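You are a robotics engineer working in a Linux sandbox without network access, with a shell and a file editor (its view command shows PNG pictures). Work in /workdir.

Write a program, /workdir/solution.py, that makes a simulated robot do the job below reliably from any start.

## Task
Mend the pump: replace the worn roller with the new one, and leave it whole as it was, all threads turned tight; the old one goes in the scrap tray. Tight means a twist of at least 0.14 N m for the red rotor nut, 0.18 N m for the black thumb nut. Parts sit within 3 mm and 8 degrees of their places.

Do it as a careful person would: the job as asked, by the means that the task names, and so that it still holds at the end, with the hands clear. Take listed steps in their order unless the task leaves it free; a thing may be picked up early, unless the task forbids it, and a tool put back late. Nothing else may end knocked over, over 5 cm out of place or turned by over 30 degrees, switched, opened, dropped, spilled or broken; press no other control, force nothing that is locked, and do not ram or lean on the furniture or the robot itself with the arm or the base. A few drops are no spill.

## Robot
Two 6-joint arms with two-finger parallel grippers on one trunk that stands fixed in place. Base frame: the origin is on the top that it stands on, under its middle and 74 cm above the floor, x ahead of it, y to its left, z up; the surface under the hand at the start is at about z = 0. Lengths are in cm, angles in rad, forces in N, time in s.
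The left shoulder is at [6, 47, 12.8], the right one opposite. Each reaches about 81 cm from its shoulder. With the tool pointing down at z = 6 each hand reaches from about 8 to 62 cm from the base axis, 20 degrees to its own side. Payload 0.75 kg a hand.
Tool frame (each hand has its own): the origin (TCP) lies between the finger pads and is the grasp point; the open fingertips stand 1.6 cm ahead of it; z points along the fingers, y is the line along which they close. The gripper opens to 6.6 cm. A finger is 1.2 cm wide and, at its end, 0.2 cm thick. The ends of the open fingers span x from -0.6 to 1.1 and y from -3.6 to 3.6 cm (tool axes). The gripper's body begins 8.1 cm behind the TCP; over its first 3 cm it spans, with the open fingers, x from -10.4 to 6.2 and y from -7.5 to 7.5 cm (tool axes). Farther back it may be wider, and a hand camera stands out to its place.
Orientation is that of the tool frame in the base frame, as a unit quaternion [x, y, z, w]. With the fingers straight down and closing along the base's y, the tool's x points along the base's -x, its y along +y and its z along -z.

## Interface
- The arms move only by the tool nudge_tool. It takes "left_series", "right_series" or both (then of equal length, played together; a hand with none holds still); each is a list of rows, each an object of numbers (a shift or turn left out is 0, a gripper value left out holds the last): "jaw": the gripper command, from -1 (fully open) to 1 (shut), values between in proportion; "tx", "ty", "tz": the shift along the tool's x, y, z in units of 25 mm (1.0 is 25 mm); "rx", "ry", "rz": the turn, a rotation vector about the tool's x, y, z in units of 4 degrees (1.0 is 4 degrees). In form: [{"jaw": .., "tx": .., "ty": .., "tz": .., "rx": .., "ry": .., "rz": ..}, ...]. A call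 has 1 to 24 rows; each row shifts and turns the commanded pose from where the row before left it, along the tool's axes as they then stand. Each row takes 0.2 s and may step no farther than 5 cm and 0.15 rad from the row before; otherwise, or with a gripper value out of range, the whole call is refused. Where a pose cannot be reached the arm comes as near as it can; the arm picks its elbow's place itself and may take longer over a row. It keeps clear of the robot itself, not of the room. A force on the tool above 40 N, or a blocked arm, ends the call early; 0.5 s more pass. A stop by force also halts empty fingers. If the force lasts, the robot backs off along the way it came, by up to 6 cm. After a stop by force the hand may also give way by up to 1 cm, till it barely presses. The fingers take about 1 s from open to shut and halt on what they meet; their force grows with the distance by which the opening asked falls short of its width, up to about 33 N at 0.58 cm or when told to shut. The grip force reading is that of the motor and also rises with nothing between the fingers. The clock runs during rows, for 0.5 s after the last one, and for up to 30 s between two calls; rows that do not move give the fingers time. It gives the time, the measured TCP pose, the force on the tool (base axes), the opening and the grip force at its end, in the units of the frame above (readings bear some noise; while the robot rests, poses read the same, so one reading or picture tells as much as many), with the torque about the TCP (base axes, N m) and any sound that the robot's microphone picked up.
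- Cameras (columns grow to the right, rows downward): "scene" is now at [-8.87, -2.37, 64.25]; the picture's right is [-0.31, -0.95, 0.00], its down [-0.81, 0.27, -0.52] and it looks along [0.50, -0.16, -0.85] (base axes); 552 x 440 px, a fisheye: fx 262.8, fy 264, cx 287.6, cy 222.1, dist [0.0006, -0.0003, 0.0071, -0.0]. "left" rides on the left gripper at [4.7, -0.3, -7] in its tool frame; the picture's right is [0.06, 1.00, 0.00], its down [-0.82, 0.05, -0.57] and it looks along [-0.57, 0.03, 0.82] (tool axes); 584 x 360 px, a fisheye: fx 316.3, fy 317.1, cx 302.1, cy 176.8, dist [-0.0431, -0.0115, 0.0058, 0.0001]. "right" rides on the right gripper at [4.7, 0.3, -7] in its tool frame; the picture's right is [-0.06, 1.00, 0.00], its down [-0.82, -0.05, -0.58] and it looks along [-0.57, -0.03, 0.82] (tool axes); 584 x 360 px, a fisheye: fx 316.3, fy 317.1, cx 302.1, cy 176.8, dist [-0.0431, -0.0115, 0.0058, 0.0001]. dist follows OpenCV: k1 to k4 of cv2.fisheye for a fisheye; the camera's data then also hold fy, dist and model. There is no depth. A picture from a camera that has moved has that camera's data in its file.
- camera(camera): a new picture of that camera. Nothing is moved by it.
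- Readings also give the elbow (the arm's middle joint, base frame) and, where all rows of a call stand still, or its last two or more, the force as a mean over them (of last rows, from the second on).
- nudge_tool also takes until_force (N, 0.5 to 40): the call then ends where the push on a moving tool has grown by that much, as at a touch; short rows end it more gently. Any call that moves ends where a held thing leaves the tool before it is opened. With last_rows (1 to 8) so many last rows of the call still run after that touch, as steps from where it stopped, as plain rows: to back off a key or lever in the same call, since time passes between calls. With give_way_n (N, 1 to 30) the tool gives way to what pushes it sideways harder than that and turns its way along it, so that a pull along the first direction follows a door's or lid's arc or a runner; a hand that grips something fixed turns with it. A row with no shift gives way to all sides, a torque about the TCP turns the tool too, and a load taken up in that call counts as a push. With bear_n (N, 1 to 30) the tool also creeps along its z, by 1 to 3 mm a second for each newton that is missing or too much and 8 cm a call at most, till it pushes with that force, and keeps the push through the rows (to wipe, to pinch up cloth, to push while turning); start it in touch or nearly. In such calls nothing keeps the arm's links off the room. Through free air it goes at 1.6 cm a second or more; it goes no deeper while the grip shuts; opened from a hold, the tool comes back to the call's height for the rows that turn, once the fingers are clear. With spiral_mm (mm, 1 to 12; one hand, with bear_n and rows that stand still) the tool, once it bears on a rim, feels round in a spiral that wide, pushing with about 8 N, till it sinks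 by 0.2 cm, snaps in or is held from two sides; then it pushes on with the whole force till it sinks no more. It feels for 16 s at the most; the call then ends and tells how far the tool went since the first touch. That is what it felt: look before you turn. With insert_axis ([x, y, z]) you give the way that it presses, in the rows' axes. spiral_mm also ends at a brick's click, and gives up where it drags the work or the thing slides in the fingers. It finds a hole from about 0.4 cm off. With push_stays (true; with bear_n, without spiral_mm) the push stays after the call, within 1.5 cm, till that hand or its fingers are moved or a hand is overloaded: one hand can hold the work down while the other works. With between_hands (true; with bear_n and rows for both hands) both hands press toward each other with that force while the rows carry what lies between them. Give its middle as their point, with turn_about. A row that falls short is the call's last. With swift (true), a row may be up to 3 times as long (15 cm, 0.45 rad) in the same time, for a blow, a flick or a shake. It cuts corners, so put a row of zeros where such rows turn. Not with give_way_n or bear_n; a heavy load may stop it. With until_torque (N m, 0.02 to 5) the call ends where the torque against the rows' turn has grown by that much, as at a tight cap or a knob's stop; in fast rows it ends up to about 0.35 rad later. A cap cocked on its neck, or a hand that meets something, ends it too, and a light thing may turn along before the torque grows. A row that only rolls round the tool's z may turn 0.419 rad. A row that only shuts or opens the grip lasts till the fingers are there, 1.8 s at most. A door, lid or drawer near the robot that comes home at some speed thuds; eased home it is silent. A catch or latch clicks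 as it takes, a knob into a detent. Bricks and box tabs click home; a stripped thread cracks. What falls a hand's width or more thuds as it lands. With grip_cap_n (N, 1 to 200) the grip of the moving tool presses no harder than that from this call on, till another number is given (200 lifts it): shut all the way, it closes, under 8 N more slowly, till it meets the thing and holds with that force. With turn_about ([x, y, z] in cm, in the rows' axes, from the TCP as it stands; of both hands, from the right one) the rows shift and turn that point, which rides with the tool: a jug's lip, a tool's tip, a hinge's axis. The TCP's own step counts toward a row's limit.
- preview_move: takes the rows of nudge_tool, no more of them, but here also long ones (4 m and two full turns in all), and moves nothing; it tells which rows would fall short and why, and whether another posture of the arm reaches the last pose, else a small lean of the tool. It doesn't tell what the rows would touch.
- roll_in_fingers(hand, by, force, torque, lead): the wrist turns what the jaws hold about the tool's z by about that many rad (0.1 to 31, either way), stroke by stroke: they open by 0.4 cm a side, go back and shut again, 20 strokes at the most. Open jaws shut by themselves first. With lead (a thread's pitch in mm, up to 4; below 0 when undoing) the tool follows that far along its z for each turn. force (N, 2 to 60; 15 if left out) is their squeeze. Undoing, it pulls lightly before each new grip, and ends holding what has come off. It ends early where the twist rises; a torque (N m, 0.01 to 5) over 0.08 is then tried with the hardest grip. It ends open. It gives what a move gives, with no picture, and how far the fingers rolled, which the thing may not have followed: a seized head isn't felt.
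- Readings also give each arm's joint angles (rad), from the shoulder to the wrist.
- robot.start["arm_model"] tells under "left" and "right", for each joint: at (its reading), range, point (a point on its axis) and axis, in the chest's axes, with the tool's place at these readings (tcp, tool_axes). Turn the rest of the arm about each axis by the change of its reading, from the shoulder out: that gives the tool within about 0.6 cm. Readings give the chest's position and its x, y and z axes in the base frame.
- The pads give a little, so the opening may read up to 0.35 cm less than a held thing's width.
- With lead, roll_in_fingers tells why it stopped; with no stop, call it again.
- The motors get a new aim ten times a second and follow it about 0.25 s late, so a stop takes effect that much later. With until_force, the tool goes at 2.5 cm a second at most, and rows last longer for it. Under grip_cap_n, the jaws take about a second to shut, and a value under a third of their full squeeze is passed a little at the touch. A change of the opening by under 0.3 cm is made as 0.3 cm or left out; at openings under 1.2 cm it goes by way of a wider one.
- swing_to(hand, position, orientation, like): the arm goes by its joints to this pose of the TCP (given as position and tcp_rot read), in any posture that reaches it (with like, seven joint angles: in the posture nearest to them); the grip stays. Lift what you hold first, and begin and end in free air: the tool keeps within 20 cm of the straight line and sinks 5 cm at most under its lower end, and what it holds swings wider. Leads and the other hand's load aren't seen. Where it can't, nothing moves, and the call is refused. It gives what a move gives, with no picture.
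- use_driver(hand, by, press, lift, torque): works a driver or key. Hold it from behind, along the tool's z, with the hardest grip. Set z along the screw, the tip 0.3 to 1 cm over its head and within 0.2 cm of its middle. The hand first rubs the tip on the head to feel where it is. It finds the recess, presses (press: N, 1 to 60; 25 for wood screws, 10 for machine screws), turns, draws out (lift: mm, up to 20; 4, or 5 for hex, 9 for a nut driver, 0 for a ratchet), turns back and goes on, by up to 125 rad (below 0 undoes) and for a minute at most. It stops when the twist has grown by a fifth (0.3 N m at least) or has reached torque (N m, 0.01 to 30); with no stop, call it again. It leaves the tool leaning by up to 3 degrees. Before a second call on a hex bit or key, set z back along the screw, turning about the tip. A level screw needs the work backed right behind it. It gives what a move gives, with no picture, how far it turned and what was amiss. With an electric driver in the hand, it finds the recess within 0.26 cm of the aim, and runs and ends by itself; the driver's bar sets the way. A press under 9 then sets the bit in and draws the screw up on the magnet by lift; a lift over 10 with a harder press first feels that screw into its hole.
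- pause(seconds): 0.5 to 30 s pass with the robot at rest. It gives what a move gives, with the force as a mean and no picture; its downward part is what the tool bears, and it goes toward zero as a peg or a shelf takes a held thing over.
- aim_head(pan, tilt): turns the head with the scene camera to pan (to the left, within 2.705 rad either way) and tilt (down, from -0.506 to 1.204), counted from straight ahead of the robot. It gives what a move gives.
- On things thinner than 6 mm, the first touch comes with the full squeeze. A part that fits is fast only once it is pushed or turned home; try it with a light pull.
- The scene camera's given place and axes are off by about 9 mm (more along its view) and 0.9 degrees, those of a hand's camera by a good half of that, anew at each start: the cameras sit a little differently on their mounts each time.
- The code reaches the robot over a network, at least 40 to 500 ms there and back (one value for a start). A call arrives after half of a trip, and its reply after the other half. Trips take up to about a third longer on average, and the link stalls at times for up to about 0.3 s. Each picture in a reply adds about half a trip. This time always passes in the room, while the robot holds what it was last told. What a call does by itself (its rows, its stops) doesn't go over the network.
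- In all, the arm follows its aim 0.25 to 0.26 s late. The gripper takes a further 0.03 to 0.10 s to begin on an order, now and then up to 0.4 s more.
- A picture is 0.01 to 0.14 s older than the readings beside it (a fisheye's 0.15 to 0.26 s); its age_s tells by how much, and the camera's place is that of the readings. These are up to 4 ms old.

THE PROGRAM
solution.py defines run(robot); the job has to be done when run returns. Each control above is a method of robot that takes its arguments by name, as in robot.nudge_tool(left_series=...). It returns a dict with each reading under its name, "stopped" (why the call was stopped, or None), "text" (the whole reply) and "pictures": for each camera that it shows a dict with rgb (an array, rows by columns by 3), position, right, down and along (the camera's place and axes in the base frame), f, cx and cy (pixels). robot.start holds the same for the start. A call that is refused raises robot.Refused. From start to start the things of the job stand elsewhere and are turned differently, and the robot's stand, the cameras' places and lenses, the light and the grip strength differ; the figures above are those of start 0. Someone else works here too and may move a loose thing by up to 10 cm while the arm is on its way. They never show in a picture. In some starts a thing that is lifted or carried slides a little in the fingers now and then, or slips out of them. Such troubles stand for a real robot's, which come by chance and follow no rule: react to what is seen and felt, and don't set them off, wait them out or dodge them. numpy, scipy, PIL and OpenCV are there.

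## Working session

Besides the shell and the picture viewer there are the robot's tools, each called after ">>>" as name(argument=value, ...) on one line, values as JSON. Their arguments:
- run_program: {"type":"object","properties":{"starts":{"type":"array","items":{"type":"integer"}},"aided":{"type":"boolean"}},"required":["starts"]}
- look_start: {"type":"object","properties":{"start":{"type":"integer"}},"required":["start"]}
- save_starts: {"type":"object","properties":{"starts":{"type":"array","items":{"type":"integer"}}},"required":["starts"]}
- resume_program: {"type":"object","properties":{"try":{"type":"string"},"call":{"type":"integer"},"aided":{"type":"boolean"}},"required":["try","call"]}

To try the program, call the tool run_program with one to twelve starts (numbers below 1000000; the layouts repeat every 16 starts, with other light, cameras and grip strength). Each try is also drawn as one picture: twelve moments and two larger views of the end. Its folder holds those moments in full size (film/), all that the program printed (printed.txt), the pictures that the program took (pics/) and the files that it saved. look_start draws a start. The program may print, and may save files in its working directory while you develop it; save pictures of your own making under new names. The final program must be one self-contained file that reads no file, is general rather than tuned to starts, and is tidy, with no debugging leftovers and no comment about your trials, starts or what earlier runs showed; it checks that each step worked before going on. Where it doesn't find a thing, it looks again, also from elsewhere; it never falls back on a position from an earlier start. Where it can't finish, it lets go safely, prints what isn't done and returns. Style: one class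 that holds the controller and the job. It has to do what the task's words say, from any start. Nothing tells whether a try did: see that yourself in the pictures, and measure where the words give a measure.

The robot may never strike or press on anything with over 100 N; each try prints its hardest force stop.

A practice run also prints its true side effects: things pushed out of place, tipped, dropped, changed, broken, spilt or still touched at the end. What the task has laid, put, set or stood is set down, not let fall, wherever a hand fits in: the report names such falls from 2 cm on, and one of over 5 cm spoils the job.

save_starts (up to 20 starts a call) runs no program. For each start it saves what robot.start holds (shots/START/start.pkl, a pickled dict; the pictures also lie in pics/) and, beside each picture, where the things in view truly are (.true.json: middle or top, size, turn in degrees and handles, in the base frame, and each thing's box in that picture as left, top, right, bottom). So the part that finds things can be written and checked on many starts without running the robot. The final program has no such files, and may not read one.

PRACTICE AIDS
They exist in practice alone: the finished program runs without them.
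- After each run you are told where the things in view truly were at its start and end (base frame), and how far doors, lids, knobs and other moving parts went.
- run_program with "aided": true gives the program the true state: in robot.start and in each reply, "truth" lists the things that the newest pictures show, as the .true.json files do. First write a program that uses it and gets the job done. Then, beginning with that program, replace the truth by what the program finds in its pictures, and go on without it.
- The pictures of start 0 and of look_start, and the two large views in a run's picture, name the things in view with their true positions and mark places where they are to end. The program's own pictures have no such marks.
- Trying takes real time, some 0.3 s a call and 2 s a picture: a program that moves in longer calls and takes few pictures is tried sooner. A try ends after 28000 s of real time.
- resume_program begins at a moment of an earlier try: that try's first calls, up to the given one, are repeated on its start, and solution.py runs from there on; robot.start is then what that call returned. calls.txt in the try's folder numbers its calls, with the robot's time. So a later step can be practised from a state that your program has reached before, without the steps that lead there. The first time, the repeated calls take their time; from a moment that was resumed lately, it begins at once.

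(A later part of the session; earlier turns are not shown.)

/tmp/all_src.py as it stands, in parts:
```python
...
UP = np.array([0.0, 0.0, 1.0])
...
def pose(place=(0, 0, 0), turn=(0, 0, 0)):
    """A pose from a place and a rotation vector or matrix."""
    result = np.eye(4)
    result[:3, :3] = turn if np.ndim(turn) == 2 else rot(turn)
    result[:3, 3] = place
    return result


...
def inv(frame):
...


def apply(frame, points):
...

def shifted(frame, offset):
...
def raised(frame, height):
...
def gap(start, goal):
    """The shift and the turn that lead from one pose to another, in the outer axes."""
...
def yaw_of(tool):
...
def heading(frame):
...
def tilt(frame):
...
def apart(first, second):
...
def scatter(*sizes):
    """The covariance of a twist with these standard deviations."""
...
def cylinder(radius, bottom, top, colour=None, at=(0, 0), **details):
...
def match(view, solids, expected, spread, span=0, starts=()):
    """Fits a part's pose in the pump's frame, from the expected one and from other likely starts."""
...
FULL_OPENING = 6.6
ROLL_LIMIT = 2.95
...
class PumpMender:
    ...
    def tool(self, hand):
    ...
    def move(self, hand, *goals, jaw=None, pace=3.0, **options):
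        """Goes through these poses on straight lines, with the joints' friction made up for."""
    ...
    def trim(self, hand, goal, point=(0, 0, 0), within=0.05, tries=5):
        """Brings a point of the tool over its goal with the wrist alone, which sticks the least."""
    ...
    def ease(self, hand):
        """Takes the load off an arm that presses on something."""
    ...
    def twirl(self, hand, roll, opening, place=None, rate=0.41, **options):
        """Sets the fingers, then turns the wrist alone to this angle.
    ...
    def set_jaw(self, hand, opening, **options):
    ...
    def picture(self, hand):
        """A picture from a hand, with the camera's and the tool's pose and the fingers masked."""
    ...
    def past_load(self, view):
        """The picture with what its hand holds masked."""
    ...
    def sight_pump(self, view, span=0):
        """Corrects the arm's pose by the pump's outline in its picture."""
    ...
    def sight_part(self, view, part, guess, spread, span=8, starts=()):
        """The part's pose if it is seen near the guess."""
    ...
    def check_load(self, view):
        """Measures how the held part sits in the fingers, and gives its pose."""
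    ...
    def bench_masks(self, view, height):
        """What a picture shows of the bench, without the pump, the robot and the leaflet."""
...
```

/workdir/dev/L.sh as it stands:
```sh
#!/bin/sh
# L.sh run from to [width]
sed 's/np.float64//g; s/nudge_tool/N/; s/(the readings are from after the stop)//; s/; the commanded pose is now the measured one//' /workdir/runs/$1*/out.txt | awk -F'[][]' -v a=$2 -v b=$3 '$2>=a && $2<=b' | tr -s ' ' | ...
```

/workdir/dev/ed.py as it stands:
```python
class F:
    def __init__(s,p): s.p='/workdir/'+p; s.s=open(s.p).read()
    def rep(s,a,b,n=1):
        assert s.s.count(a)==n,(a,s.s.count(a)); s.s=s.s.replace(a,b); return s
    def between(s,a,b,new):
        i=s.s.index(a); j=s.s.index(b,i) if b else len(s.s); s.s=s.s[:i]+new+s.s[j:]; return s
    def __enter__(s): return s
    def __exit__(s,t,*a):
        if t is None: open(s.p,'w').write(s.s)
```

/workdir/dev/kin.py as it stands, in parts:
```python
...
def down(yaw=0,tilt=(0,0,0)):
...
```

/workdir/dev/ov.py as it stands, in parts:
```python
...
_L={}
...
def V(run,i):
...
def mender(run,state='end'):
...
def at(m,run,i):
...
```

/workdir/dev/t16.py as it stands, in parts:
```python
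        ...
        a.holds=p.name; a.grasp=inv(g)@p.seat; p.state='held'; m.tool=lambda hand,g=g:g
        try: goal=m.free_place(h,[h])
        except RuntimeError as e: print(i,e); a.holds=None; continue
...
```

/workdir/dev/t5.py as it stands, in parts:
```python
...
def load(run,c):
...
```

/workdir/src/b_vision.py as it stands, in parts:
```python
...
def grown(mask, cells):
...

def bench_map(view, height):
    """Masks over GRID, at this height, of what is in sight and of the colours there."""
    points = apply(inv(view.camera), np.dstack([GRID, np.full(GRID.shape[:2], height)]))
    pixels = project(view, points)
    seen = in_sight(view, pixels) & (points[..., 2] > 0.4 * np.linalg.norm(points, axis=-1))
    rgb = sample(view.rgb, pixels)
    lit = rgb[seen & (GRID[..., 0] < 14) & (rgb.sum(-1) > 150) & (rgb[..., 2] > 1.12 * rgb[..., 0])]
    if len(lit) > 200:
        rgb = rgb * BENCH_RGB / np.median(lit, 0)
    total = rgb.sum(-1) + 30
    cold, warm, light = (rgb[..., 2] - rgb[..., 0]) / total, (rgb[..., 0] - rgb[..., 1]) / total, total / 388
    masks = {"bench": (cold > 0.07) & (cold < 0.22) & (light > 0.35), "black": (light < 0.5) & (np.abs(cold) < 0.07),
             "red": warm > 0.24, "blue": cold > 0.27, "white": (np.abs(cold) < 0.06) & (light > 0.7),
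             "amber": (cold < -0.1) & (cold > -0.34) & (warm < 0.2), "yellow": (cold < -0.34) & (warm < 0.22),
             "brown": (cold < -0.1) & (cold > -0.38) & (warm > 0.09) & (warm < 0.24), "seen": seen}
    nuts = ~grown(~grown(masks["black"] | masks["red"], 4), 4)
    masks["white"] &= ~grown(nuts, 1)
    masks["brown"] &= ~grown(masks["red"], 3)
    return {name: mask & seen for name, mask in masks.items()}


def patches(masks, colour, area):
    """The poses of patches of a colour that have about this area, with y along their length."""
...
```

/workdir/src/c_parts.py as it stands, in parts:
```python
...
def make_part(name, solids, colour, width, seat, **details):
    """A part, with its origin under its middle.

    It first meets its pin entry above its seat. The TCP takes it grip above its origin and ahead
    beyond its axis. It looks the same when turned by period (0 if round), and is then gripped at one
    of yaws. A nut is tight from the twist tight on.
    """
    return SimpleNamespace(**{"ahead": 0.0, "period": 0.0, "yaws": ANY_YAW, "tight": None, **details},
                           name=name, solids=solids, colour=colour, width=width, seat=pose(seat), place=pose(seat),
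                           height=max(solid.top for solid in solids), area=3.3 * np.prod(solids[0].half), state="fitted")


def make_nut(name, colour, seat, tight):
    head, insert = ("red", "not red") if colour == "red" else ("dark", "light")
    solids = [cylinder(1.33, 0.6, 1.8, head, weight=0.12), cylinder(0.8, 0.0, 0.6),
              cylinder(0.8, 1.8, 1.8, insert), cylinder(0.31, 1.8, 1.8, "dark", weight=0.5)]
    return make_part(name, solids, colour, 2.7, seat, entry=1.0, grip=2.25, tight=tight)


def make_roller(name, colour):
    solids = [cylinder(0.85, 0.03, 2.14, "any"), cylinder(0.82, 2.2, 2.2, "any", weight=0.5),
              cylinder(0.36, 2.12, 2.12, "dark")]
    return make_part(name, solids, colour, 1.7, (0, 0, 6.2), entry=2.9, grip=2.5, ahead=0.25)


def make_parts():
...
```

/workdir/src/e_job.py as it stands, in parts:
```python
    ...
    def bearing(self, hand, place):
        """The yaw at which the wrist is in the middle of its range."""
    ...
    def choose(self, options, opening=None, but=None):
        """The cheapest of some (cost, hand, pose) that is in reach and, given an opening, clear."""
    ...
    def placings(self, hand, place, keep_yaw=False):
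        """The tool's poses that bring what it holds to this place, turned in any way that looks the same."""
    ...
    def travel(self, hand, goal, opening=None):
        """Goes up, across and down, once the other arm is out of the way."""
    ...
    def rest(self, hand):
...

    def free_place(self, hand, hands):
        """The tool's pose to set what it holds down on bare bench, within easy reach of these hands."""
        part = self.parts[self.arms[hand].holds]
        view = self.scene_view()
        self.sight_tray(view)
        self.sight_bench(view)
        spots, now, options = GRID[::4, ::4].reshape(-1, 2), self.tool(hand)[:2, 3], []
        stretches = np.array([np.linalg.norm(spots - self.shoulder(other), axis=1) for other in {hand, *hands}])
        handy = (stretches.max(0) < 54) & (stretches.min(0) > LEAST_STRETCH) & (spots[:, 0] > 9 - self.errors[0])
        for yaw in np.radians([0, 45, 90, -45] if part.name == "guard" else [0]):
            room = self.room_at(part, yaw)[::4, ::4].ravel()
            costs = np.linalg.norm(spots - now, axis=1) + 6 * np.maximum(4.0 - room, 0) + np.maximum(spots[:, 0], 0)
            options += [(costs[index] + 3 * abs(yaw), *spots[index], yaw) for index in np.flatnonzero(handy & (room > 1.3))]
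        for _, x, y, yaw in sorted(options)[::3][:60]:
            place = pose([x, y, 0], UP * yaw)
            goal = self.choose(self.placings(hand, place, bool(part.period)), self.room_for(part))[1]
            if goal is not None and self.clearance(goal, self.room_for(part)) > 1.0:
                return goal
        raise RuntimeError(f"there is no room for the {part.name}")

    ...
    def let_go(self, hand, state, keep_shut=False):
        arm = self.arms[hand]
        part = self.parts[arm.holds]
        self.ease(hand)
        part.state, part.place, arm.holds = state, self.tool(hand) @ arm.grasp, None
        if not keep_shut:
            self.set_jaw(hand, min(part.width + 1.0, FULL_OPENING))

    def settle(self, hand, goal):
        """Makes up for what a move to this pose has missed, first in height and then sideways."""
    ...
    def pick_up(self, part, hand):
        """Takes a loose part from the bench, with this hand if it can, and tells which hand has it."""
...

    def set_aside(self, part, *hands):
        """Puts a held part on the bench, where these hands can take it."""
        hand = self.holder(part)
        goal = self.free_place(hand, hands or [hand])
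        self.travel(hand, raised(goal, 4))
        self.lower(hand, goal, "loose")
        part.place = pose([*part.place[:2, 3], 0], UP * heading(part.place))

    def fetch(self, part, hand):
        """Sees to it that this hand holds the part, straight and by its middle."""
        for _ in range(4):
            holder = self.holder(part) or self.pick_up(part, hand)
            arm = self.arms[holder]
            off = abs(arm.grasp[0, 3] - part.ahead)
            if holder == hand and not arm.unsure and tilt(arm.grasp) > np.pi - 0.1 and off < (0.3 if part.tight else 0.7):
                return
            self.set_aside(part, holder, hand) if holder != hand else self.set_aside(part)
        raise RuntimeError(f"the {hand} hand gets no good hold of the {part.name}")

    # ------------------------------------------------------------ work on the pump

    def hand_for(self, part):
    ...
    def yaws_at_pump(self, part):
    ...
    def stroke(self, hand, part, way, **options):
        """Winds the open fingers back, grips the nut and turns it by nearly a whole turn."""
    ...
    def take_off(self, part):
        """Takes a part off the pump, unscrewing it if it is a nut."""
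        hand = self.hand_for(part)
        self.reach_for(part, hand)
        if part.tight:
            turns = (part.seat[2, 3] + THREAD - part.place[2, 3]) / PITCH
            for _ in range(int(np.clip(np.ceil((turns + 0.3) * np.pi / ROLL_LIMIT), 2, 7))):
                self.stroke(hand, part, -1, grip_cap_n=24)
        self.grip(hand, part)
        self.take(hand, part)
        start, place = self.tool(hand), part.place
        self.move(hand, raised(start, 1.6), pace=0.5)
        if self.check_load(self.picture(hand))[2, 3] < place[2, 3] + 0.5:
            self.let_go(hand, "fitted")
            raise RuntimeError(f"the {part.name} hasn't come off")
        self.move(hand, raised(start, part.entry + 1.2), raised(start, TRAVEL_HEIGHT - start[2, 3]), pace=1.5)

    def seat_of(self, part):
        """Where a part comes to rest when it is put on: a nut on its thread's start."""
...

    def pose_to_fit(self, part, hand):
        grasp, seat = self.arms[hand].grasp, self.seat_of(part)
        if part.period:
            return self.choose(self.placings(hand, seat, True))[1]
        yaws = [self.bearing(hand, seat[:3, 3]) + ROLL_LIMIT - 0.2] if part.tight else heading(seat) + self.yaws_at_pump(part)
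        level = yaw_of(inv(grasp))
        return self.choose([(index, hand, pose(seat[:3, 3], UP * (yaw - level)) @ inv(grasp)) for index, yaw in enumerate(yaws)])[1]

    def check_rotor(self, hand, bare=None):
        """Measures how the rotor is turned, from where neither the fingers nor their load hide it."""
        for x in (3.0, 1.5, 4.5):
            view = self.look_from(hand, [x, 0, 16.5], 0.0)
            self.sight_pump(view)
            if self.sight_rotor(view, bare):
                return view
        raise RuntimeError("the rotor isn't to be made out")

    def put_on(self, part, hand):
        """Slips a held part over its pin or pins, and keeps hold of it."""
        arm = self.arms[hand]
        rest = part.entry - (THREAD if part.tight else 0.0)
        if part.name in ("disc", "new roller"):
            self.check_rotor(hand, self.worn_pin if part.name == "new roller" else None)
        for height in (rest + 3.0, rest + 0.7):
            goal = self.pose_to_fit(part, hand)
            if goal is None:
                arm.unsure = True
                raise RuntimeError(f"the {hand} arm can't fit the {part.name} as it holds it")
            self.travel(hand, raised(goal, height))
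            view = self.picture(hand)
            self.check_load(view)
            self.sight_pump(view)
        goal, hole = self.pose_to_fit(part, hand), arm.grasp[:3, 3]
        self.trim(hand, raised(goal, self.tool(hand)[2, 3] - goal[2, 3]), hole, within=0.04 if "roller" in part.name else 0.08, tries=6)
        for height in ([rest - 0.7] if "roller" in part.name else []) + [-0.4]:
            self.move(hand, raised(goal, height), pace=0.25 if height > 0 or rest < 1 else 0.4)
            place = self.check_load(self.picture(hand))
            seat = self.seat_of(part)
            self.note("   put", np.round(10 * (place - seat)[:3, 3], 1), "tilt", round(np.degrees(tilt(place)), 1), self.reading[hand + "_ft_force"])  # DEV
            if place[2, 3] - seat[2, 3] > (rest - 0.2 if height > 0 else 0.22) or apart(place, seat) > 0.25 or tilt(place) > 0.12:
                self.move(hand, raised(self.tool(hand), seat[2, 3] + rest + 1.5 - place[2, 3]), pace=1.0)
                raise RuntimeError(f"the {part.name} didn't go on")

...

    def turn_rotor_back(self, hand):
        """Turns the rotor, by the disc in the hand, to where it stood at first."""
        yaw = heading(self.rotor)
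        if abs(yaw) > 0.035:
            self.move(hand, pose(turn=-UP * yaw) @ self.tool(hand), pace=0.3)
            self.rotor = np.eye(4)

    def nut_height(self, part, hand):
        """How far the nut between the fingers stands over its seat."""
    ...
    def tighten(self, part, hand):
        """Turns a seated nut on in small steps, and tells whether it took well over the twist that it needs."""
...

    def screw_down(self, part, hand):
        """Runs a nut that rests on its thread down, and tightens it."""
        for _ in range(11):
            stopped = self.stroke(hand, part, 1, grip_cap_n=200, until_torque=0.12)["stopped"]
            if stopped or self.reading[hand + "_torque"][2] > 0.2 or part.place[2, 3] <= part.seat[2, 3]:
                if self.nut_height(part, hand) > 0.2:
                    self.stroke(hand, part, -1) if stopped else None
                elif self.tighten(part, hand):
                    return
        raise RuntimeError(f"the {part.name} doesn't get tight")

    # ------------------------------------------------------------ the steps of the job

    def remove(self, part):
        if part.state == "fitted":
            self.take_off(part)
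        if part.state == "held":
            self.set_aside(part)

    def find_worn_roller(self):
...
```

>>> run_program(starts=[0,14], aided=true)

```text
start 0: the program ran to its end; ended at 148 s after 71 calls; force stops 0; side effects: none; picture: runs/019_start0/film.png
truly, at the start (base frame, cm): steel rotor middle [29.7, 3.0, 7.3], turned -90.0 degrees; roller middle [38.5, -5.6, 1.1], turned 44.0 degrees; blue rotor disc middle [29.7, 3.0, 8.9], turned -90.0 degrees; amber pump guard middle [29.7, 3.0, 11.7], turned -90.0 degrees; black thumb nut middle [29.7, 9.0, 13.0], turned -90.0 degrees; black thumb nut middle [29.7, -3.0, 13.0], turned -90.0 degrees; worn roller middle [27.8, 3.0, 7.3], turned -90.0 degrees; scrap tray top [30.2, -16.6, 0.4], turned -41.0 degrees; scrap tray middle [30.2, -16.6, 1.4], turned -41.0 degrees; leaflet middle [51.5, 9.6, 13.3], turned -90.0 degrees; filling nozzle middle [27.2, 40.2, 3.4], turned 90.0 degrees; green piston middle [32.2, 40.2, 4.0], turned 90.0 degrees; filling nozzle middle [27.2, 45.0, 3.4], turned 90.0 degrees; red piston middle [32.2, 45.0, 4.0], turned 90.0 degrees; grey parts block middle [29.7, 45.0, 1.4], turned -90.0 degrees; purple nozzle cap middle [19.7, 45.0, 0.8], turned 90.0 degrees
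truly, at the end (base frame, cm): steel rotor middle [29.7, 3.0, 7.3], turned -90.0 degrees; roller middle [38.5, -5.6, 1.1], turned 44.0 degrees; roller middle [31.6, 3.0, 7.3], turned -90.0 degrees; blue rotor disc middle [29.7, 3.0, 8.9], turned -90.0 degrees; amber pump guard middle [29.7, 3.0, 11.7], turned -90.0 degrees; black thumb nut middle [29.7, 9.0, 13.0], turned -90.0 degrees; black thumb nut middle [29.7, -3.0, 13.6], turned 85.0 degrees; worn roller middle [27.8, 3.0, 7.3], turned -90.0 degrees; scrap tray top [30.2, -16.6, 0.4], turned -41.0 degrees; scrap tray middle [30.2, -16.6, 1.4], turned -41.0 degrees; green piston middle [32.2, 40.2, 4.0], turned 90.0 degrees; filling nozzle middle [27.2, 40.2, 3.4], turned 90.0 degrees; red piston middle [32.2, 45.0, 4.0], turned 90.0 degrees; filling nozzle middle [27.2, 45.0, 3.4], turned 90.0 degrees; leaflet middle [51.5, 9.6, 13.3], turned -90.0 degrees; yellow piston middle [32.2, 49.8, 4.0], turned 90.0 degrees
^^^^^^^^^^^^^^^^^^
  File "solution.py", line 1084, in cross
    if self.move(hand, *poses, goal, jaw=opening, pace=3.5):
       ~~~~~~~~~^^^^^^^^^^^^^^^^^^^^^^^^^^^^^^^^^^^^^^^^^^^
  File "solution.py", line 786, in move
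    if not self.send(hand, poses + poses[-1:], jaw, **options):
           ~~~~~~~~~^^^^^^^^^^^^^^^^^^^^^^^^^^^^^^^^^^^^^^^^^^
  File "solution.py", line 744, in send
    self.lose(hand)
    ~~~~~~~~~^^^^^^
  File "solution.py", line 973, in lose
    raise RuntimeError(f"the {part.name} slipped out of the fingers")
RuntimeError: the right thumb nut slipped out of the fingers

start 14: the program ran to its end; ended at 544 s after 264 calls; force stops 0; side effects: none; picture: runs/019_start14/film.png
truly, at the start (base frame, cm): steel rotor middle [34.7, -2.0, 7.3], turned -90.0 degrees; roller middle [45.1, 2.3, 1.1], turned -150.0 degrees; blue rotor disc middle [34.7, -2.0, 8.9], turned -90.0 degrees; amber pump guard middle [34.7, -2.0, 11.7], turned -90.0 degrees; black thumb nut middle [34.7, 4.0, 13.0], turned -90.0 degrees; black thumb nut middle [34.7, -8.0, 13.0], turned -90.0 degrees; worn roller middle [32.8, -2.0, 7.3], turned -90.0 degrees; scrap tray top [39.1, -19.8, 0.4], turned 19.0 degrees; scrap tray middle [39.1, -19.8, 1.4], turned 19.0 degrees; filling nozzle middle [32.2, 35.2, 3.4], turned 90.0 degrees; green piston middle [37.2, 35.2, 4.0], turned 90.0 degrees; leaflet middle [58.6, -2.0, 13.3], turned -90.0 degrees; filling nozzle middle [32.2, 40.0, 3.4], turned 90.0 degrees; red piston middle [37.2, 40.0, 4.0], turned 90.0 degrees; yellow pump cylinder middle [-2.3, -18.5, 2.8], turned -86.0 degrees; grey parts block middle [34.7, 40.0, 1.4], turned -90.0 degrees
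truly, at the end (base frame, cm): steel rotor middle [34.7, -2.0, 7.3], turned -90.0 degrees; roller middle [45.1, 2.3, 1.1], turned -150.0 degrees; roller middle [34.7, -3.9, 7.3], turned -90.0 degrees; blue rotor disc middle [34.7, -2.0, 8.9], turned -90.0 degrees; amber pump guard middle [34.7, -2.0, 11.7], turned -90.0 degrees; black thumb nut middle [33.2, 1.4, 13.0], turned -113.0 degrees; black thumb nut middle [34.7, -8.0, 13.0], turned 74.0 degrees; worn roller middle [32.8, -2.0, 7.3], turned -90.0 degrees; scrap tray top [39.1, -19.8, 0.4], turned 19.0 degrees; leaflet middle [58.6, -2.0, 13.3], turned -90.0 degrees; scrap tray middle [39.1, -19.8, 1.4], turned 19.0 degrees; filling nozzle middle [32.2, 35.2, 3.4], turned 90.0 degrees; green piston middle [37.2, 35.2, 4.0], turned 90.0 degrees; filling nozzle middle [32.2, 40.0, 3.4], turned 90.0 degrees; red piston middle [37.2, 40.0, 4.0], turned 90.0 degrees; grey parts block middle [34.7, 40.0, 1.4], turned -90.0 degrees
", line 1664, in job
    m.put_on(part,hand); m.let_go(hand,"fitted",keep_shut=True); m.screw_down(part,hand); m.is_seated(part,hand)
                                                                 ~~~~~~~~~~~~^^^^^^^^^^^
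  File "solution.py", line 1478, in screw_down
    stopped = self.stroke(hand, part, 1, grip_cap_n=200, until_torque=0.12)["stopped"]
              ~~~~~~~~~~~^^^^^^^^^^^^^^^^^^^^^^^^^^^^^^^^^^^^^^^^^^^^^^^^^^
  File "solution.py", line 1362, in stroke
    raise RuntimeError(f"the fingers slipped off the {part.name}")
RuntimeError: the fingers slipped off the left thumb nut
```

```bash
cd /workdir; for r in runs/019*; do grep -E 'RES|== off|Error|!!' $r/out.txt | tr -s ' ' | cut -c1-260; done
```

```text
[52] == off right thumb nut (0, 0)
[62] RES down [0.7 0.4 0.8] True [0.8 0.1 0.9] true [0. 0. 0.] tilt 0.3 [6.0, 11.3, 6.8]
[63] == off right thumb nut (0, 0)
[69] RES down [1.1 0.2 0.8] True [0.9 0. 1. ] true [0. 0. 0.] tilt 0.6 [5.5, 10.9, 7.8]
[70] == off right thumb nut (0, 0)
 raise RuntimeError(f"the {part.name} slipped out of the fingers")
RuntimeError: the right thumb nut slipped out of the fingers
[49] == off right thumb nut (0, 0)
[55] RES down [0.2 0.2 0.2] True [0.1 0.1 0.2] true [0. 0. 0.] tilt 0.6 [4.5, 6.6, 17.4]
[56] == off right thumb nut (0, 0)
[62] RES down [0.3 0.2 0.3] True [0.2 0.3 0.3] true [0. 0. 0.] tilt 1.0 [5.2, 6.0, 18.7]
[63] == off right thumb nut (0, 0)
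[70] RES down [0.3 0.2 0.1] True [0.2 0.3 0.2] true [0. 0. 0.] tilt 1.0 [5.2, 7.4, 18.3]
[71] == off right thumb nut (0.2, 0)
[78] RES down [0.2 0.4 0.4] True [0.3 0.4 0.5] true [0. 0. 0.] tilt 1.2 [6.2, 9.0, 11.6]
[79] == off right thumb nut (0, -0.2)
[87] RES down [0.4 0. 0.3] True [0.2 0.1 0.4] true [0. 0. 0.] tilt 0.9 [6.0, 6.1, 14.2]
[88] == off right thumb nut (-0.18, 0.18)
[95] RES down [-2.6 1.3 4.6] True [-2.6 1.6 4.6] true [-3. 1. 4.] tilt 1.8 [5.9, 10.5, 12.0]
[96] RES spiral 15.400000000000006 stopped in row 2 (right hand): it sank and bears again, or is held from two sides; the commanded pose is now the measured one ['the right tool went since the first touch: [0.23, -0.17, -0.47]', 'stopped in row 2 (right hand):
[97] RES spiral [0.1 0.5 0.3] True [0.3 0.5 0.5] true [0. 0. 0.] tilt 1.3 [-2.0, -4.3, -3.4]
[99] RES eased [0.2 0.3 0.4] True [0.2 0.3 0.4] true [0. 0. 0.] tilt 1.0 [1.7, 3.6, -0.7]
[100] == off right thumb nut (0, 0)
[107] RES down [0.1 0.2 0.3] True [0.2 0.2 0.3] true [0. 0. 0.] tilt 0.9 [5.3, 7.5, 16.8]
[164] == off left thumb nut (0, 0)
[170] RES down [ 0.6 -1. 4.3] False [ 0.6 -1. 4.3] true [ 1. -1. 3.] tilt 0.8 [8.3, -10.2, 6.5]
[171] RES spiral 10.299999999999955 stopped in row 2 (left hand): it sank and bears again, or is held from two sides; the commanded pose is now the measured one ['the left tool went since the first touch: [-0.07, 0.07, -0.29]', 'stopped in row 2 (left hand): i
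[172] RES spiral [-0.3 -0.1 1.5] True [-0.1 -0.1 1.5] true [0. 0. 0.] tilt 0.9 [1.2, 0.9, -1.8]
[174] RES eased [-0.2 0.1 1.5] True [-0.3 0.1 1.7] true [0. 0. 0.] tilt 0.7 [5.5, -6.6, 3.2]
[175] == off left thumb nut (0, 0)
[182] RES down [-0.1 0.3 1.1] True [-0.3 0.3 1.6] true [0. 0. 0.] tilt 0.4 [-1.7, 0.7, 2.5]
[184] RES deeper [-0.2 -0.1 1.1] True [-0.3 -0. 1.2] true [0. 0. 0.] tilt 0.6 [1.0, -1.5, 20.9]
[185] RES spiral 17.5 None ['the left tool went since the first touch: [0.01, -0.06, -0.16]']
[186] RES spiral [-0.3 -0.1 1.5] True [-0.3 -0.1 1.5] true [0. 0. 0.] tilt 0.4 [21.4, -22.8, 12.6]
[188] RES eased [-0.3 0.1 1.7] True [-0.3 0.2 1.7] true [0. 0. 0.] tilt 0.2 [-0.2, 1.6, -3.4]
[189] == off left thumb nut (0, 0)
[198] RES down [-0.3 0.5 1. ] True [-0.2 0.4 1. ] true [0. 0. 0.] tilt 0.3 [-3.1, 5.8, 9.4]
[200] RES deeper [0.1 0.2 0.9] True [-0.1 0.2 0.9] true [0. 0. 0.] tilt 0.5 [0.0, 1.3, 22.8]
[201] == off left thumb nut (0.2, 0)
[209] RES down [ 1.2 -0.2 3.8] True [ 1. -0.2 3.9] true [1. 0. 3.] tilt 1.0 [1.4, -6.4, 12.3]
[210] RES spiral 8.600000000000023 stopped in row 2 (left hand): it sank and bears again, or is held from two sides; the commanded pose is now the measured one ['the left tool went since the first touch: [-0.05, 0.0, -0.26]', 'stopped in row 2 (left hand): it 
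[211] RES spiral [-0.2 0.1 1.3] True [-0.3 0. 1.5] true [0. 0. 0.] tilt 0.6 [5.2, -5.4, 10.3]
[213] RES eased [-0.7 0.4 1.7] True [-0.3 0.3 1.6] true [0. 0. 0.] tilt 0.6 [-2.9, 4.5, -6.9]
[214] == off left thumb nut (0, -0.2)
[221] RES down [ 0.8 -2.4 5.3] True [ 0.7 -2.4 5.2] true [ 1. -3. 4.] tilt 1.0 [5.6, -9.7, 9.3]
[222] RES spiral 7.599999999999966 stopped in row 2 (left hand): it sank and bears again, or is held from two sides; the commanded pose is now the measured one ['the left tool went since the first touch: [0.11, -0.67, -0.54]', 'stopped in row 2 (left hand): it
[223] RES spiral [ 1.9 -8.5 2.8] True [ 1.9 -8.4 2.8] true [ 2. -9. 1.] tilt 12.7 [-2.8, 3.5, 0.1]
[225] RES eased [ 1.6 -6.7 2.9] True [ 1.6 -6.7 2.9] true [ 2. -8. 2.] tilt 16.6 [-3.7, 4.7, -4.6]
[226] == off left thumb nut (-0.18, 0.18)
[233] RES down [-0.4 -0.7 3.4] True [-0.6 -0.8 3.4] true [0. 0. 3.] tilt 1.5 [1.1, -2.4, 6.8]
[234] RES spiral 17.900000000000034 None ['the left tool went since the first touch: [0.03, 0.02, -0.21]']
[235] RES spiral [-0.3 -0.3 0.6] True [-0.1 -0.3 0.6] true [0. 0. 0.] tilt 0.5 [6.8, -2.7, 14.4]
[237] RES eased [-0.2 -0.2 1. ] True [-0.1 -0.3 0.9] true [0. 0. 0.] tilt 0.5 [0.7, -1.6, -3.1]
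[238] == off left thumb nut (0, 0)
[244] RES down [ 0.5 -0.5 0.5] True [ 0.3 -0.5 0.7] true [0. 0. 0.] tilt 0.6 [-0.3, 1.2, 11.9]
 raise RuntimeError(f"the fingers slipped off the {part.name}")
RuntimeError: the fingers slipped off the left thumb nut
```

```bash
cd /workdir; sh dev/L.sh 019_start14 246 264 190 | grep -v -E 'learn|local'; sh dev/L.sh 019_start14 112 122 190 | grep -v -E 'learn|local|part'
```

```text
[247] part left thumb nut [ 0.04 5.91 16.23] tilt 1.4 71 0.91 #76
[247] grasp [-6.8 0.3 19.6] [21.4 -1.3]
[249] part left thumb nut [ 0.08 5.91 13.99] tilt 0.3 75 0.96 #77
[249] grasp [-6.8 0.2 19.6] [21.4 -1. ]
[249] trim left [-0.4 0.7 -0. ] [0.1 0.3 0.3] [ -3.8 -6.7 6.3 1.5 -10.8 1.5]
[251] part left thumb nut [ 0.01 5.97 12.75] tilt 0.6 79 1.0 #78
[251] grasp [-6.8 0.3 19.6] [21. -0.8]
[251] put [ 0.1 -0.3 0.5] tilt 0.6 [0.4, 1.5, 14.7]
[254] > N left {'grip_cap_n': 200, 'until_torque': 0.12} t 509.0 at [-0.17 5.93 14.94] F [0.9, -1.8, 0.4] Tz -0.09 w 2.67 33.1 roll 2.257 lead [ 0 -6 -11 -6 2 693] stopped in row 4 (left han
[254] stroke 0.67 off [-1.7 -0.7 -0.9]
[255] part left thumb nut [ 0.01 5.99 12.76] tilt 0.3 85 1.0 #79
[258] stroke 0.76 off [ 2. 2.9 -3.7]
[259] > N left {'grip_cap_n': 200, 'until_torque': 0.12} t 523.6 at [-0.42 5.67 14.89] F [-5.6, 5.3, -0.5] Tz 0.02 w 2.67 33.2 roll -2.941 lead [ -2 -13 -6 -2 -4 -392] 
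[259] stroke 0.51 off [-4.2 -3.3 -0.6]
[261] > N left {'grip_cap_n': 200, 'until_torque': 0.12} t 533.0 at [-0.74 5.22 15.23] F [-5.5, 3.2, -1.8] Tz 0.03 w 2.7 32.6 roll -2.934 lead [ -8 -6 -3 -3 -1 -399] 
[261] stroke 0.41 off [-7.4 -7.8 3.8]
[263] > N left {'grip_cap_n': 200, 'until_torque': 0.12} t 542.0 at [-0.74 4.98 15.65] F [-0.3, 1.7, 1.3] Tz 0.01 w 0.0 25.7 roll -2.944 lead [ 1 -5 -8 0 3 -389] 
[264] CHECKPOINT end after call 264
[264] errors [34.21 -1.76 -0.01] [ 2.47 0.92 -0.94 -6.86 1.88 0.32 -0.32 0.05] [-0.31 0.25 -0.52] [-0.73 -0.83 0.85 3.08 -0.07 -1.97 -0.01 0.03] [0.66 0.29 0.39] leads [[[-3, -37, -15, -4, -
[112] grasp [ 1.5 0. 23.6] [-2.3 -1.1]
[112] trim right [ 1. -1.3 -0. ] [-0.6 -0.1 0. ] [ 1.2 -4.6 0.6 -0.6 -0.2 -5.6]
[113] trim right [0.6 0.3 1.6] [-0.2 0.2 -0.3] [ 1.2 -4.6 -4.4 -3.3 4.2 -0.6]
[115] grasp [ 1.6 0.1 23.6] [-2.8 -1.3]
[115] put [0.5 0.4 0.5] tilt 0.9 [3.1, 5.9, 18.6]
[117] > N right {'grip_cap_n': 200, 'until_torque': 0.12} t 212.8 at [ 0.06 -5.99 15.12] F [-5.1, -4.9, -7.7] Tz 0.06 w 2.62 31.5 roll 2.934 lead [ -1 -25 -4 2 2 622] 
[117] stroke 0.56 off [0.6 0.1 1.1]
[119] > N right {'grip_cap_n': 200, 'until_torque': 0.12} t 221.8 at [ 0.06 -6.01 15.23] F [3.7, 5.4, 0.1] Tz 0.06 w 2.62 32.7 roll 2.932 lead [ 0 -40 -5 0 2 401] 
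[119] stroke 0.47 off [ 0.6 -0.1 3.1]
[121] > N right {'grip_cap_n': 200, 'until_torque': 0.12} t 230.6 at [ 0.02 -6.07 15.18] F [4.6, 6.1, -1.7] Tz 0.04 w 2.67 33.0 roll 2.941 lead [ 1 -43 -3 1 1 392] 
[121] stroke 0.38 off [ 0.2 -0.7 3.6]
```

```bash
cd /workdir; cat > dev/shares.py <<'E'
import re,sys,glob,numpy as np,collections
D=collections.defaultdict(list)
for f in sorted(glob.glob(f'/workdir/runs/{sys.argv[1]}*/out.txt')):
    L=open(f).read().split('\n')
    for l,n in zip(L,L[1:]):
        m=re.match(r'\[(\d+)\]\s+part (.*?) \[(.*?)\] tilt (\S+) (\d+) (\S+) #(\d+)',l)
        if m:
            z=float(m[3].split()[2]); name=m[2].replace('left ','').replace('right ','')
            D[name,'held' if 'grasp' in n else ('bench' if z<1.5 else 'pump')].append((float(m[6]),int(m[5])))
        m=re.match(r'\[(\d+)\]\s+rotor (\S+) (\d+) (\S+)',l)
        if m: D['rotor',''].append((float(m[4]),int(m[3])))
for k,v in sorted(D.items()):
    v=np.array(v); print(k,len(v),'share',np.percentile(v[:,0],[0,2,10,50]).round(2),'count',np.percentile(v[:,1],[0,2,10,50]).round())
E
python3 dev/shares.py 018; cd dev; cat > t18.py <<'E'
from ov import *
import collections
def model(hole,pinned):
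    s=[cylinder(0.85, 0.03, 2.14, "any",weight=hole[3]), cylinder(0.82, 2.2, 2.2, "any", weight=0.5)]
    return s+([cylinder(0.35,2.2,2.9)] if pinned else [cylinder(hole[0],hole[1],hole[1],"dark",weight=hole[2])])
data=[]
for r in sorted(glob.glob('/workdir/runs/018*')):
    run=r.split('/')[-1]; L=pickle.load(open(r+'/log.pkl','rb')); _L.clear(); _L[run]=L
    c=np.round((L[-1]['errors'][:2]-[29.7,3])/5)*5+[29.7,3]
    for i,e in enumerate(L):
        if e['hand']!='scene' and e['holds'][e['hand']][0] and 'roller' in e['holds'][e['hand']][0] and e.get('fits'):
            v=V(run,i); g=v.tool@e['holds'][e['hand']][1]
            if g[2,3]>13: continue
            data.append((run,i,v,g))
print(len(data))
for hole in ((.36,2.12,1,1),(.36,2.12,.3,1),(.34,2.12,.3,1),(.34,2.16,.3,1),(.36,2.16,.3,.6),(.33,2.1,.3,.6)):
    R=collections.defaultdict(list)
    for run,i,v,g in data:
        pinned=np.linalg.norm(g[:2,3])<3 and g[2,3]<7.4
        f=match(v,model(hole,pinned),g,scatter(0.3, 0.3, 0.3, 0.1, 0.1, 0.03),8)
        R[bool(pinned)].append((f.share,f.count,np.degrees(tilt(inv(g)@f.place)),np.linalg.norm((f.place-g)[:3,3])))
    for k,x in R.items():
        x=np.array(x); print(hole,k,len(x),np.percentile(x[:,0],[0,2,10,50]),np.percentile(x[:,1],[0,10,50]),np.percentile(x[:,2],[50,90]),np.percentile(x[:,3],[50,90]))
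E
python3 t18.py
```

```text
('disc', 'bench') 24 share [0.   0.   0.82 0.95] count [ 0.  0. 40. 45.]
('disc', 'held') 52 share [0.86 0.89 0.95 1.  ] count [32. 32. 35. 37.]
('disc', 'pump') 19 share [0.96 0.96 0.96 0.98] count [44. 45. 46. 47.]
('guard', 'bench') 15 share [0.9  0.91 0.96 1.  ] count [54. 55. 59. 63.]
('guard', 'held') 44 share [0.73 0.74 0.79 0.98] count [40. 40. 42. 52.]
('guard', 'pump') 17 share [0.73 0.75 0.78 0.95] count [46. 47. 50. 60.]
('new roller', 'bench') 133 share [0.   0.41 0.77 0.88] count [ 0. 25. 75. 86.]
('new roller', 'held') 155 share [0.66 0.67 0.7  0.79] count [35. 35. 37. 42.]
('new roller', 'pump') 59 share [0.29 0.32 0.46 0.58] count [19. 21. 27. 36.]
('rotor', '') 54 share [0.61 0.64 0.74 0.86] count [ 62.  74.  89. 140.]
('rotor nut', 'bench') 18 share [0.91 0.91 0.92 0.96] count [ 95.  95.  96. 100.]
('rotor nut', 'held') 48 share [0.87 0.89 0.9  0.94] count [72. 73. 75. 77.]
('rotor nut', 'pump') 28 share [0.   0.01 0.03 0.98] count [  0.   1.   3. 102.]
('thumb nut', 'bench') 35 share [0.   0.53 0.81 0.89] count [ 0. 55. 84. 93.]
('thumb nut', 'held') 109 share [0.89 0.89 0.9  0.92] count [73. 74. 75. 77.]
('thumb nut', 'pump') 45 share [0.89 0.89 0.9  1.  ] count [ 72.  74.  75. 104.]
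('worn roller', 'bench') 25 share [0.82 0.82 0.84 0.89] count [80. 80. 82. 87.]
('worn roller', 'held') 38 share [0.78 0.79 0.8  0.84] count [41. 41. 42. 45.]
('worn roller', 'pump') 12 share [0.83 0.83 0.83 0.84] count [81. 81. 81. 82.]Traceback (most recent call last):
  File "/workdir/dev/t18.py", line 8, in <module>
    run=r.split('/')[-1]; L=pickle.load(open(r+'/log.pkl','rb')); _L.clear(); _L[run]=L
                                                                  ^^
NameError: name '_L' is not defined. Did you mean: 'L'?
```

```bash
cd /workdir/dev; sed -i 's/^from ov import \*/from ov import *\nfrom ov import _L/' t18.py; python3 t18.py
```

```text
218
(0.36, 2.12, 1, 1) False 186 [0.29 0.66 0.73 0.81] [21. 39. 43.] [0.69 1.56] [0.06 0.15]
(0.36, 2.12, 1, 1) True 32 [0.35 0.37 0.43 0.59] [13. 17. 21.] [1.7  5.51] [0.22 0.38]
(0.36, 2.12, 0.3, 1) False 186 [0.31 0.73 0.81 0.92] [22. 43. 49.] [0.75 1.49] [0.06 0.16]
(0.36, 2.12, 0.3, 1) True 32 [0.35 0.37 0.43 0.59] [13. 17. 21.] [1.7  5.51] [0.22 0.38]
(0.34, 2.12, 0.3, 1) False 186 [0.34 0.78 0.83 0.94] [24. 44. 49.] [0.94 1.77] [0.07 0.16]
(0.34, 2.12, 0.3, 1) True 32 [0.35 0.37 0.43 0.59] [13. 17. 21.] [1.7  5.51] [0.22 0.38]
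(0.34, 2.16, 0.3, 1) False 186 [0.29 0.73 0.81 0.9 ] [21. 42. 47.] [1.31 2.26] [0.09 0.17]
(0.34, 2.16, 0.3, 1) True 32 [0.35 0.37 0.43 0.59] [13. 17. 21.] [1.7  5.51] [0.22 0.38]
(0.36, 2.16, 0.3, 0.6) False 186 [0.31 0.7  0.76 0.85] [22. 40. 46.] [0.85 1.74] [0.07 0.15]
(0.36, 2.16, 0.3, 0.6) True 32 [0.45 0.46 0.51 0.81] [16.  19.1 22. ] [1.38 4.25] [0.11 0.33]
(0.33, 2.1, 0.3, 0.6) False 186 [0.4  0.71 0.81 0.94] [22. 30. 35.] [0.92 1.67] [0.06 0.16]
(0.33, 2.1, 0.3, 0.6) True 32 [0.45 0.46 0.51 0.81] [16.  19.1 22. ] [1.38 4.25] [0.11 0.33]
```

```bash
cd /workdir/dev; python3 - <<'E'
from ed import F
with F('src/c_parts.py') as f:
    f.rep('cylinder(0.36, 2.12, 2.12, "dark")]','cylinder(0.35, 2.12, 2.12, "dark", weight=0.3)]')
    f.rep('''    It first meets its pin entry above its seat. The TCP''','''    It first meets its pin entry above where it comes to rest. The TCP''')
    f.rep('entry=1.0, grip=2.25','entry=0.4, grip=2.25')
with F('src/b_vision.py') as f:
    f.rep('''def bench_map(view, height):''','''def hulls(mask):
    result = np.zeros(mask.shape, np.uint8)
    for contour in cv2.findContours(mask.astype(np.uint8), cv2.RETR_EXTERNAL, cv2.CHAIN_APPROX_SIMPLE)[0]:
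        cv2.fillConvexPoly(result, cv2.convexHull(contour), 1)
    return result > 0


def bench_map(view, height):''')
    f.rep('''    masks["brown"] &= ~grown(masks["red"], 3)
''','''    masks["brown"] &= ~grown(masks["red"], 3)
    masks["yellow"] = ~grown(~hulls(grown(masks["yellow"] & seen, 2)), 2)
''')
with F('src/e_job.py') as f:
    f.between('    def fetch(self','    # ------------------------------------------------------------ work on the pump','''    def holds_well(self, hand):
        """Whether the hand holds its part straight and by its middle."""
        arm = self.arms[hand]
        part = self.parts[arm.holds]
        askew, off = np.pi - tilt(arm.grasp), abs(arm.grasp[0, 3] - part.ahead)
        return not arm.unsure and (askew < 0.1 and off < 0.25 if part.tight else askew < 0.17 and off < 0.7)

    def fetch(self, part, hand):
        """Sees to it that this hand has a good hold of the part."""
        for _ in range(4):
            holder = self.holder(part) or self.pick_up(part, hand)
            if holder == hand and self.holds_well(hand):
                return
            self.set_aside(part, hand)
        raise RuntimeError(f"the {hand} hand gets no good hold of the {part.name}")

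''')
    f.rep('''    def set_aside(self, part, *hands):
        """Puts a held part on the bench, where these hands can take it."""
        hand = self.holder(part)
        goal = self.free_place(hand, hands or [hand])''','''    def set_aside(self, part, taker):
        """Puts a held part on the bench, where this hand can take it."""
        hand = self.holder(part)
        goal = self.free_place(hand, taker)''')
    f.rep('def free_place(self, hand, hands):','def free_place(self, hand, taker):')
    f.rep('within easy reach of these hands.','within easy reach of the taker too.')
    f.rep('for other in {hand, *hands}])','for other in (hand, taker)])')
    f.rep('raised(start, part.entry + 1.2)','raised(start, max(part.entry, 1.0) + 1.2)')
    f.between('    def pose_to_fit(self','    def check_rotor','''    def pose_to_fit(self, part, hand):
        arm, seat = self.arms[hand], self.seat_of(part)
        if part.period:
            options = self.placings(hand, seat, True)
        else:
            wound_back = [self.bearing(hand, seat[:3, 3]) + ROLL_LIMIT - 0.2]
            yaws = np.array(wound_back if part.tight else heading(seat) + self.yaws_at_pump(part)) - yaw_of(inv(arm.grasp))
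            options = [(index, hand, pose(seat[:3, 3], UP * yaw) @ inv(arm.grasp)) for index, yaw in enumerate(yaws)]
        goal = self.choose(options)[1]
        if goal is None or not self.holds_well(hand):
            arm.unsure = True
            raise RuntimeError(f"the {hand} hand can't fit the {part.name} as it holds it")
        return goal

''')
    f.between('    def put_on(self','    def turn_rotor_back','''    def load_offset(self, part, hand):
        """Measures how far the held part is from its seat."""
        view = self.picture(hand)
        self.check_load(view)
        self.sight_pump(view)
        offset = (self.tool(hand) @ self.arms[hand].grasp - self.seat_of(part))[:3, 3]
        self.note("   offset", np.round(10 * offset, 1), self.reading[hand + "_ft_force"])  # DEV
        return offset

    def back_off(self, part, hand):
        """Lifts a held part that hasn't gone on, and gives the try up."""
        height = (self.seat_of(part) - self.tool(hand) @ self.arms[hand].grasp)[2, 3] + part.entry + 1.5
        self.move(hand, raised(self.tool(hand), height), pace=0.7)
        raise RuntimeError(f"the {part.name} didn't go on")

    def thread_on(self, part, hand):
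        """Slips a held part over the tip of its pin, and gives the tool's pose with the part all the way down."""
        self.travel(hand, raised(self.pose_to_fit(part, hand), part.entry + 3.0))
        self.load_offset(part, hand)
        aside = np.zeros(3)
        for _ in range(4):
            self.travel(hand, shifted(self.pose_to_fit(part, hand), aside + UP * (part.entry + 0.7)))
            height = self.load_offset(part, hand)[2]
            goal, hole = shifted(self.pose_to_fit(part, hand), aside), self.arms[hand].grasp[:3, 3]
            self.trim(hand, raised(goal, height), hole, within=0.1 if part.period else 0.05, tries=6)
            goal = shifted(self.tool(hand), apply(goal, hole) - apply(self.tool(hand), hole))
            self.move(hand, raised(goal, part.entry - 1.05), pace=0.25)
            miss = self.load_offset(part, hand)
            self.note("   put", np.round(10 * miss, 1))  # DEV
            if miss[2] < part.entry - 0.16:
                return shifted(goal, -aside)
            aside -= np.clip(0.5 * miss * [1, 1, 0], -0.1, 0.1)
        self.back_off(part, hand)

    def put_on(self, part, hand):
        """Puts a held part on the pump and keeps hold of it; a nut gets its first turn while it bears on its stud."""
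        if part.name in ("disc", "new roller"):
            self.check_rotor(hand, self.worn_pin if part.name == "new roller" else None)
        goal = self.thread_on(part, hand)
        if part.tight:
            self.twirl(hand, ROLL_LIMIT, 0, self.seat_of(part)[:3, 3] + UP * (self.arms[hand].grasp[2, 3] - 0.4))
            miss = self.load_offset(part, hand)
            if miss[2] < 0.2 and np.linalg.norm(miss[:2]) < 0.25:
                return
        else:
            for depth in (0.4, 1.0):
                self.move(hand, raised(goal, -depth), pace=0.4)
                self.note("   home", np.round(10 * gap(goal, self.tool(hand))[:3], 1), self.reading[hand + "_ft_force"])  # DEV
                if self.tool(hand)[2, 3] < goal[2, 3] + (0.25 if depth < 1 else 0.35):
                    return
        self.back_off(part, hand)

    def is_seated(self, part, hand):
        """Draws the open hand up and looks whether a part sits in its place."""
        self.move(hand, raised(self.tool(hand), 4.0), pace=1.5)
        view = self.picture(hand)
        self.sight_pump(view)
        seat = part.seat if part.tight else self.seat_of(part)
        place = self.sight_part(view, part, seat, scatter(0.15, 0.15, 0.3, 0.03, 0.03, 0.03))
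        if place is not None:
            part.place = place
            self.note("   seated", np.round(10 * (place - seat)[:3, 3], 1))  # DEV
        return place is not None and apart(place, seat) < 0.4 and abs(place[2, 3] - seat[2, 3]) < 0.4

''')
    f.between('    def screw_down(self','    # ------------------------------------------------------------ the steps','''    def screw_down(self, part, hand):
        """Runs a nut that rests on its thread down, and tightens it."""
        for count in range(11):
            reply = self.stroke(hand, part, 1, grip_cap_n=200, until_torque=0.12)
            if reply["stopped"] or reply[hand + "_torque"][2] > 0.2 or count > 7:
                if self.nut_height(part, hand) < 0.25 and self.tighten(part, hand):
                    return
        raise RuntimeError(f"the {part.name} doesn't get tight")

''')
    f.rep('''        if part.state == "held":
            self.set_aside(part)
''','''        if part.state == "held":
            self.set_aside(part, self.hand_for(part))
''')
    f.rep('''        self.ease(hand)
        part.state, part.place, arm.holds = state, self.tool(hand) @ arm.grasp, None
        if not keep_shut:
            self.set_jaw(hand, min(part.width + 1.0, FULL_OPENING))
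''','''        part.state, part.place, arm.holds = state, self.tool(hand) @ arm.grasp, None
        if not keep_shut:
            self.ease(hand)
            self.set_jaw(hand, min(part.width + 1.0, FULL_OPENING))
''')
E
sed -i 's/free_place(h,\[h\])/free_place(h,h)/' t16.py
cat > t19.py <<'E'
from ov import *
from ov import _L
for r in sorted(glob.glob('/workdir/runs/018*')):
    run=r.split('/')[-1]; L=pickle.load(open(r+'/log.pkl','rb')); _L.clear(); _L[run]=L
    m=mender(run); out=[]
    c=np.round((L[-1]['errors'][:2]-[29.7,3])/5)*5+[29.7,3]
    for i,e in enumerate(L):
        if e['tag'].startswith('scrap') and (e['hand']=='scene' or not e.get('fits')):
            v=at(m,run,i); T=[t for t in e['truth'] if t['name']=='scrap tray' and 'centre' in t]
            vv=v if e['hand']=='scene' else m.past_load(v)
            f=patches(m.bench_masks(vv,2.0),'yellow',90.)
            out.append(e['hand'][0]+str([np.round(p[:2,3]-(np.array(T[0]['centre'][:2])-c),1).tolist() for p in f]))
        if e['tag'].startswith('fit the new') and e['states']['new roller'][0]=='fitted':
            v=V(run,i); f=match(v,make_parts()['new roller'].solids,e['states']['new roller'][1],scatter(0.15, 0.15, 0.3, 0.03, 0.03, 0.03),8); out.append(f'roller {f.count} {f.share:.2f}')
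    print(run,*out)
E
python3 t19.py
```

```text
018_start0 s[[-0.4, -0.0]] s[[-0.4, -0.0]] r[[-0.1, -0.2]] roller 83 0.85Traceback (most recent call last):
  File "/workdir/dev/t19.py", line 12, in <module>
    out.append(e['hand'][0]+str([np.round(p[:2,3]-(np.array(T[0]['centre'][:2])-c),1).tolist() for p in f]))
                                                            ~^^^
IndexError: list index out of range
```

```bash
cd /workdir/dev; sed -i "s/T=\[t for t in e\['truth'\] if/T=[t for t in L[0]['truth'] if/" t19.py; python3 t19.py | cut -c1-250
```

```text
018_start0 s[[-0.4, -0.0]] s[[-0.4, -0.0]] r[[-0.1, -0.2]] roller 83 0.85
018_start10 s[[-0.3, -0.2]] r[[0.2, 0.1]] roller 83 0.85Traceback (most recent call last):
  File "/workdir/dev/t19.py", line 12, in <module>
    out.append(e['hand'][0]+str([np.round(p[:2,3]-(np.array(T[0]['centre'][:2])-c),1).tolist() for p in f]))
                                                            ~^^^
IndexError: list index out of range
```

```bash
cd /workdir/dev; sed -i "s/T=\[t for t in L\[0\]\['truth'\] if/T=[t for ee in L for t in ee['truth'] or [] if/" t19.py; python3 t19.py | cut -c1-250
```

```text
018_start0 s[[-0.4, -0.0]] s[[-0.4, -0.0]] r[[-0.1, -0.2]] roller 83 0.85
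018_start10 s[[-0.3, -0.2]] r[[0.2, 0.1]] roller 83 0.85
018_start11 s[[-0.3, -0.1]] s[[-0.3, -0.1]] r[[-0.1, 0.2]]
018_start13 s[[0.0, -0.2]] s[[0.0, -0.2]] r[] s[] s[[0.0, -0.2]] r[[-2.2, 1.9]] s[] s[[0.0, -0.2]] r[[-2.3, 1.6]] s[] s[[0.0, -0.2]] r[[-2.2, 1.9]] s[] s[[0.0, -0.2]] r[[-2.1, 1.9]]
018_start14 s[[-0.0, -0.1]] r[[0.4, -0.0]] roller 87 0.89
018_start15 s[[-0.2, -0.2]] s[[-0.2, -0.2]] r[[-0.0, -0.2]]
018_start2 s[[-0.1, -0.3]] s[[-0.1, -0.2]] r[[-0.2, -0.2]] roller 83 0.85
018_start3 s[[-0.1, 0.0]] s[[-0.1, 0.0]] r[] s[[-1.7, 0.9]] r[] s[] s[[-0.1, 0.0]] r[] s[[-1.8, 0.9]] r[] s[] s[[-0.1, 0.0]] r[]
018_start4 s[[-0.1, -0.1]] s[[-0.1, -0.1]] r[[-0.0, 0.0]] roller 86 0.88
018_start5 s[[-0.2, 0.1]] s[[-0.2, 0.1]] r[[0.2, 0.2]] roller 83 0.85
018_start6 s[[-0.2, 0.1]] r[[-0.0, 0.0]]
018_start9 s[[-0.2, 0.1]] r[[0.1, 0.1]] roller 84 0.86
```

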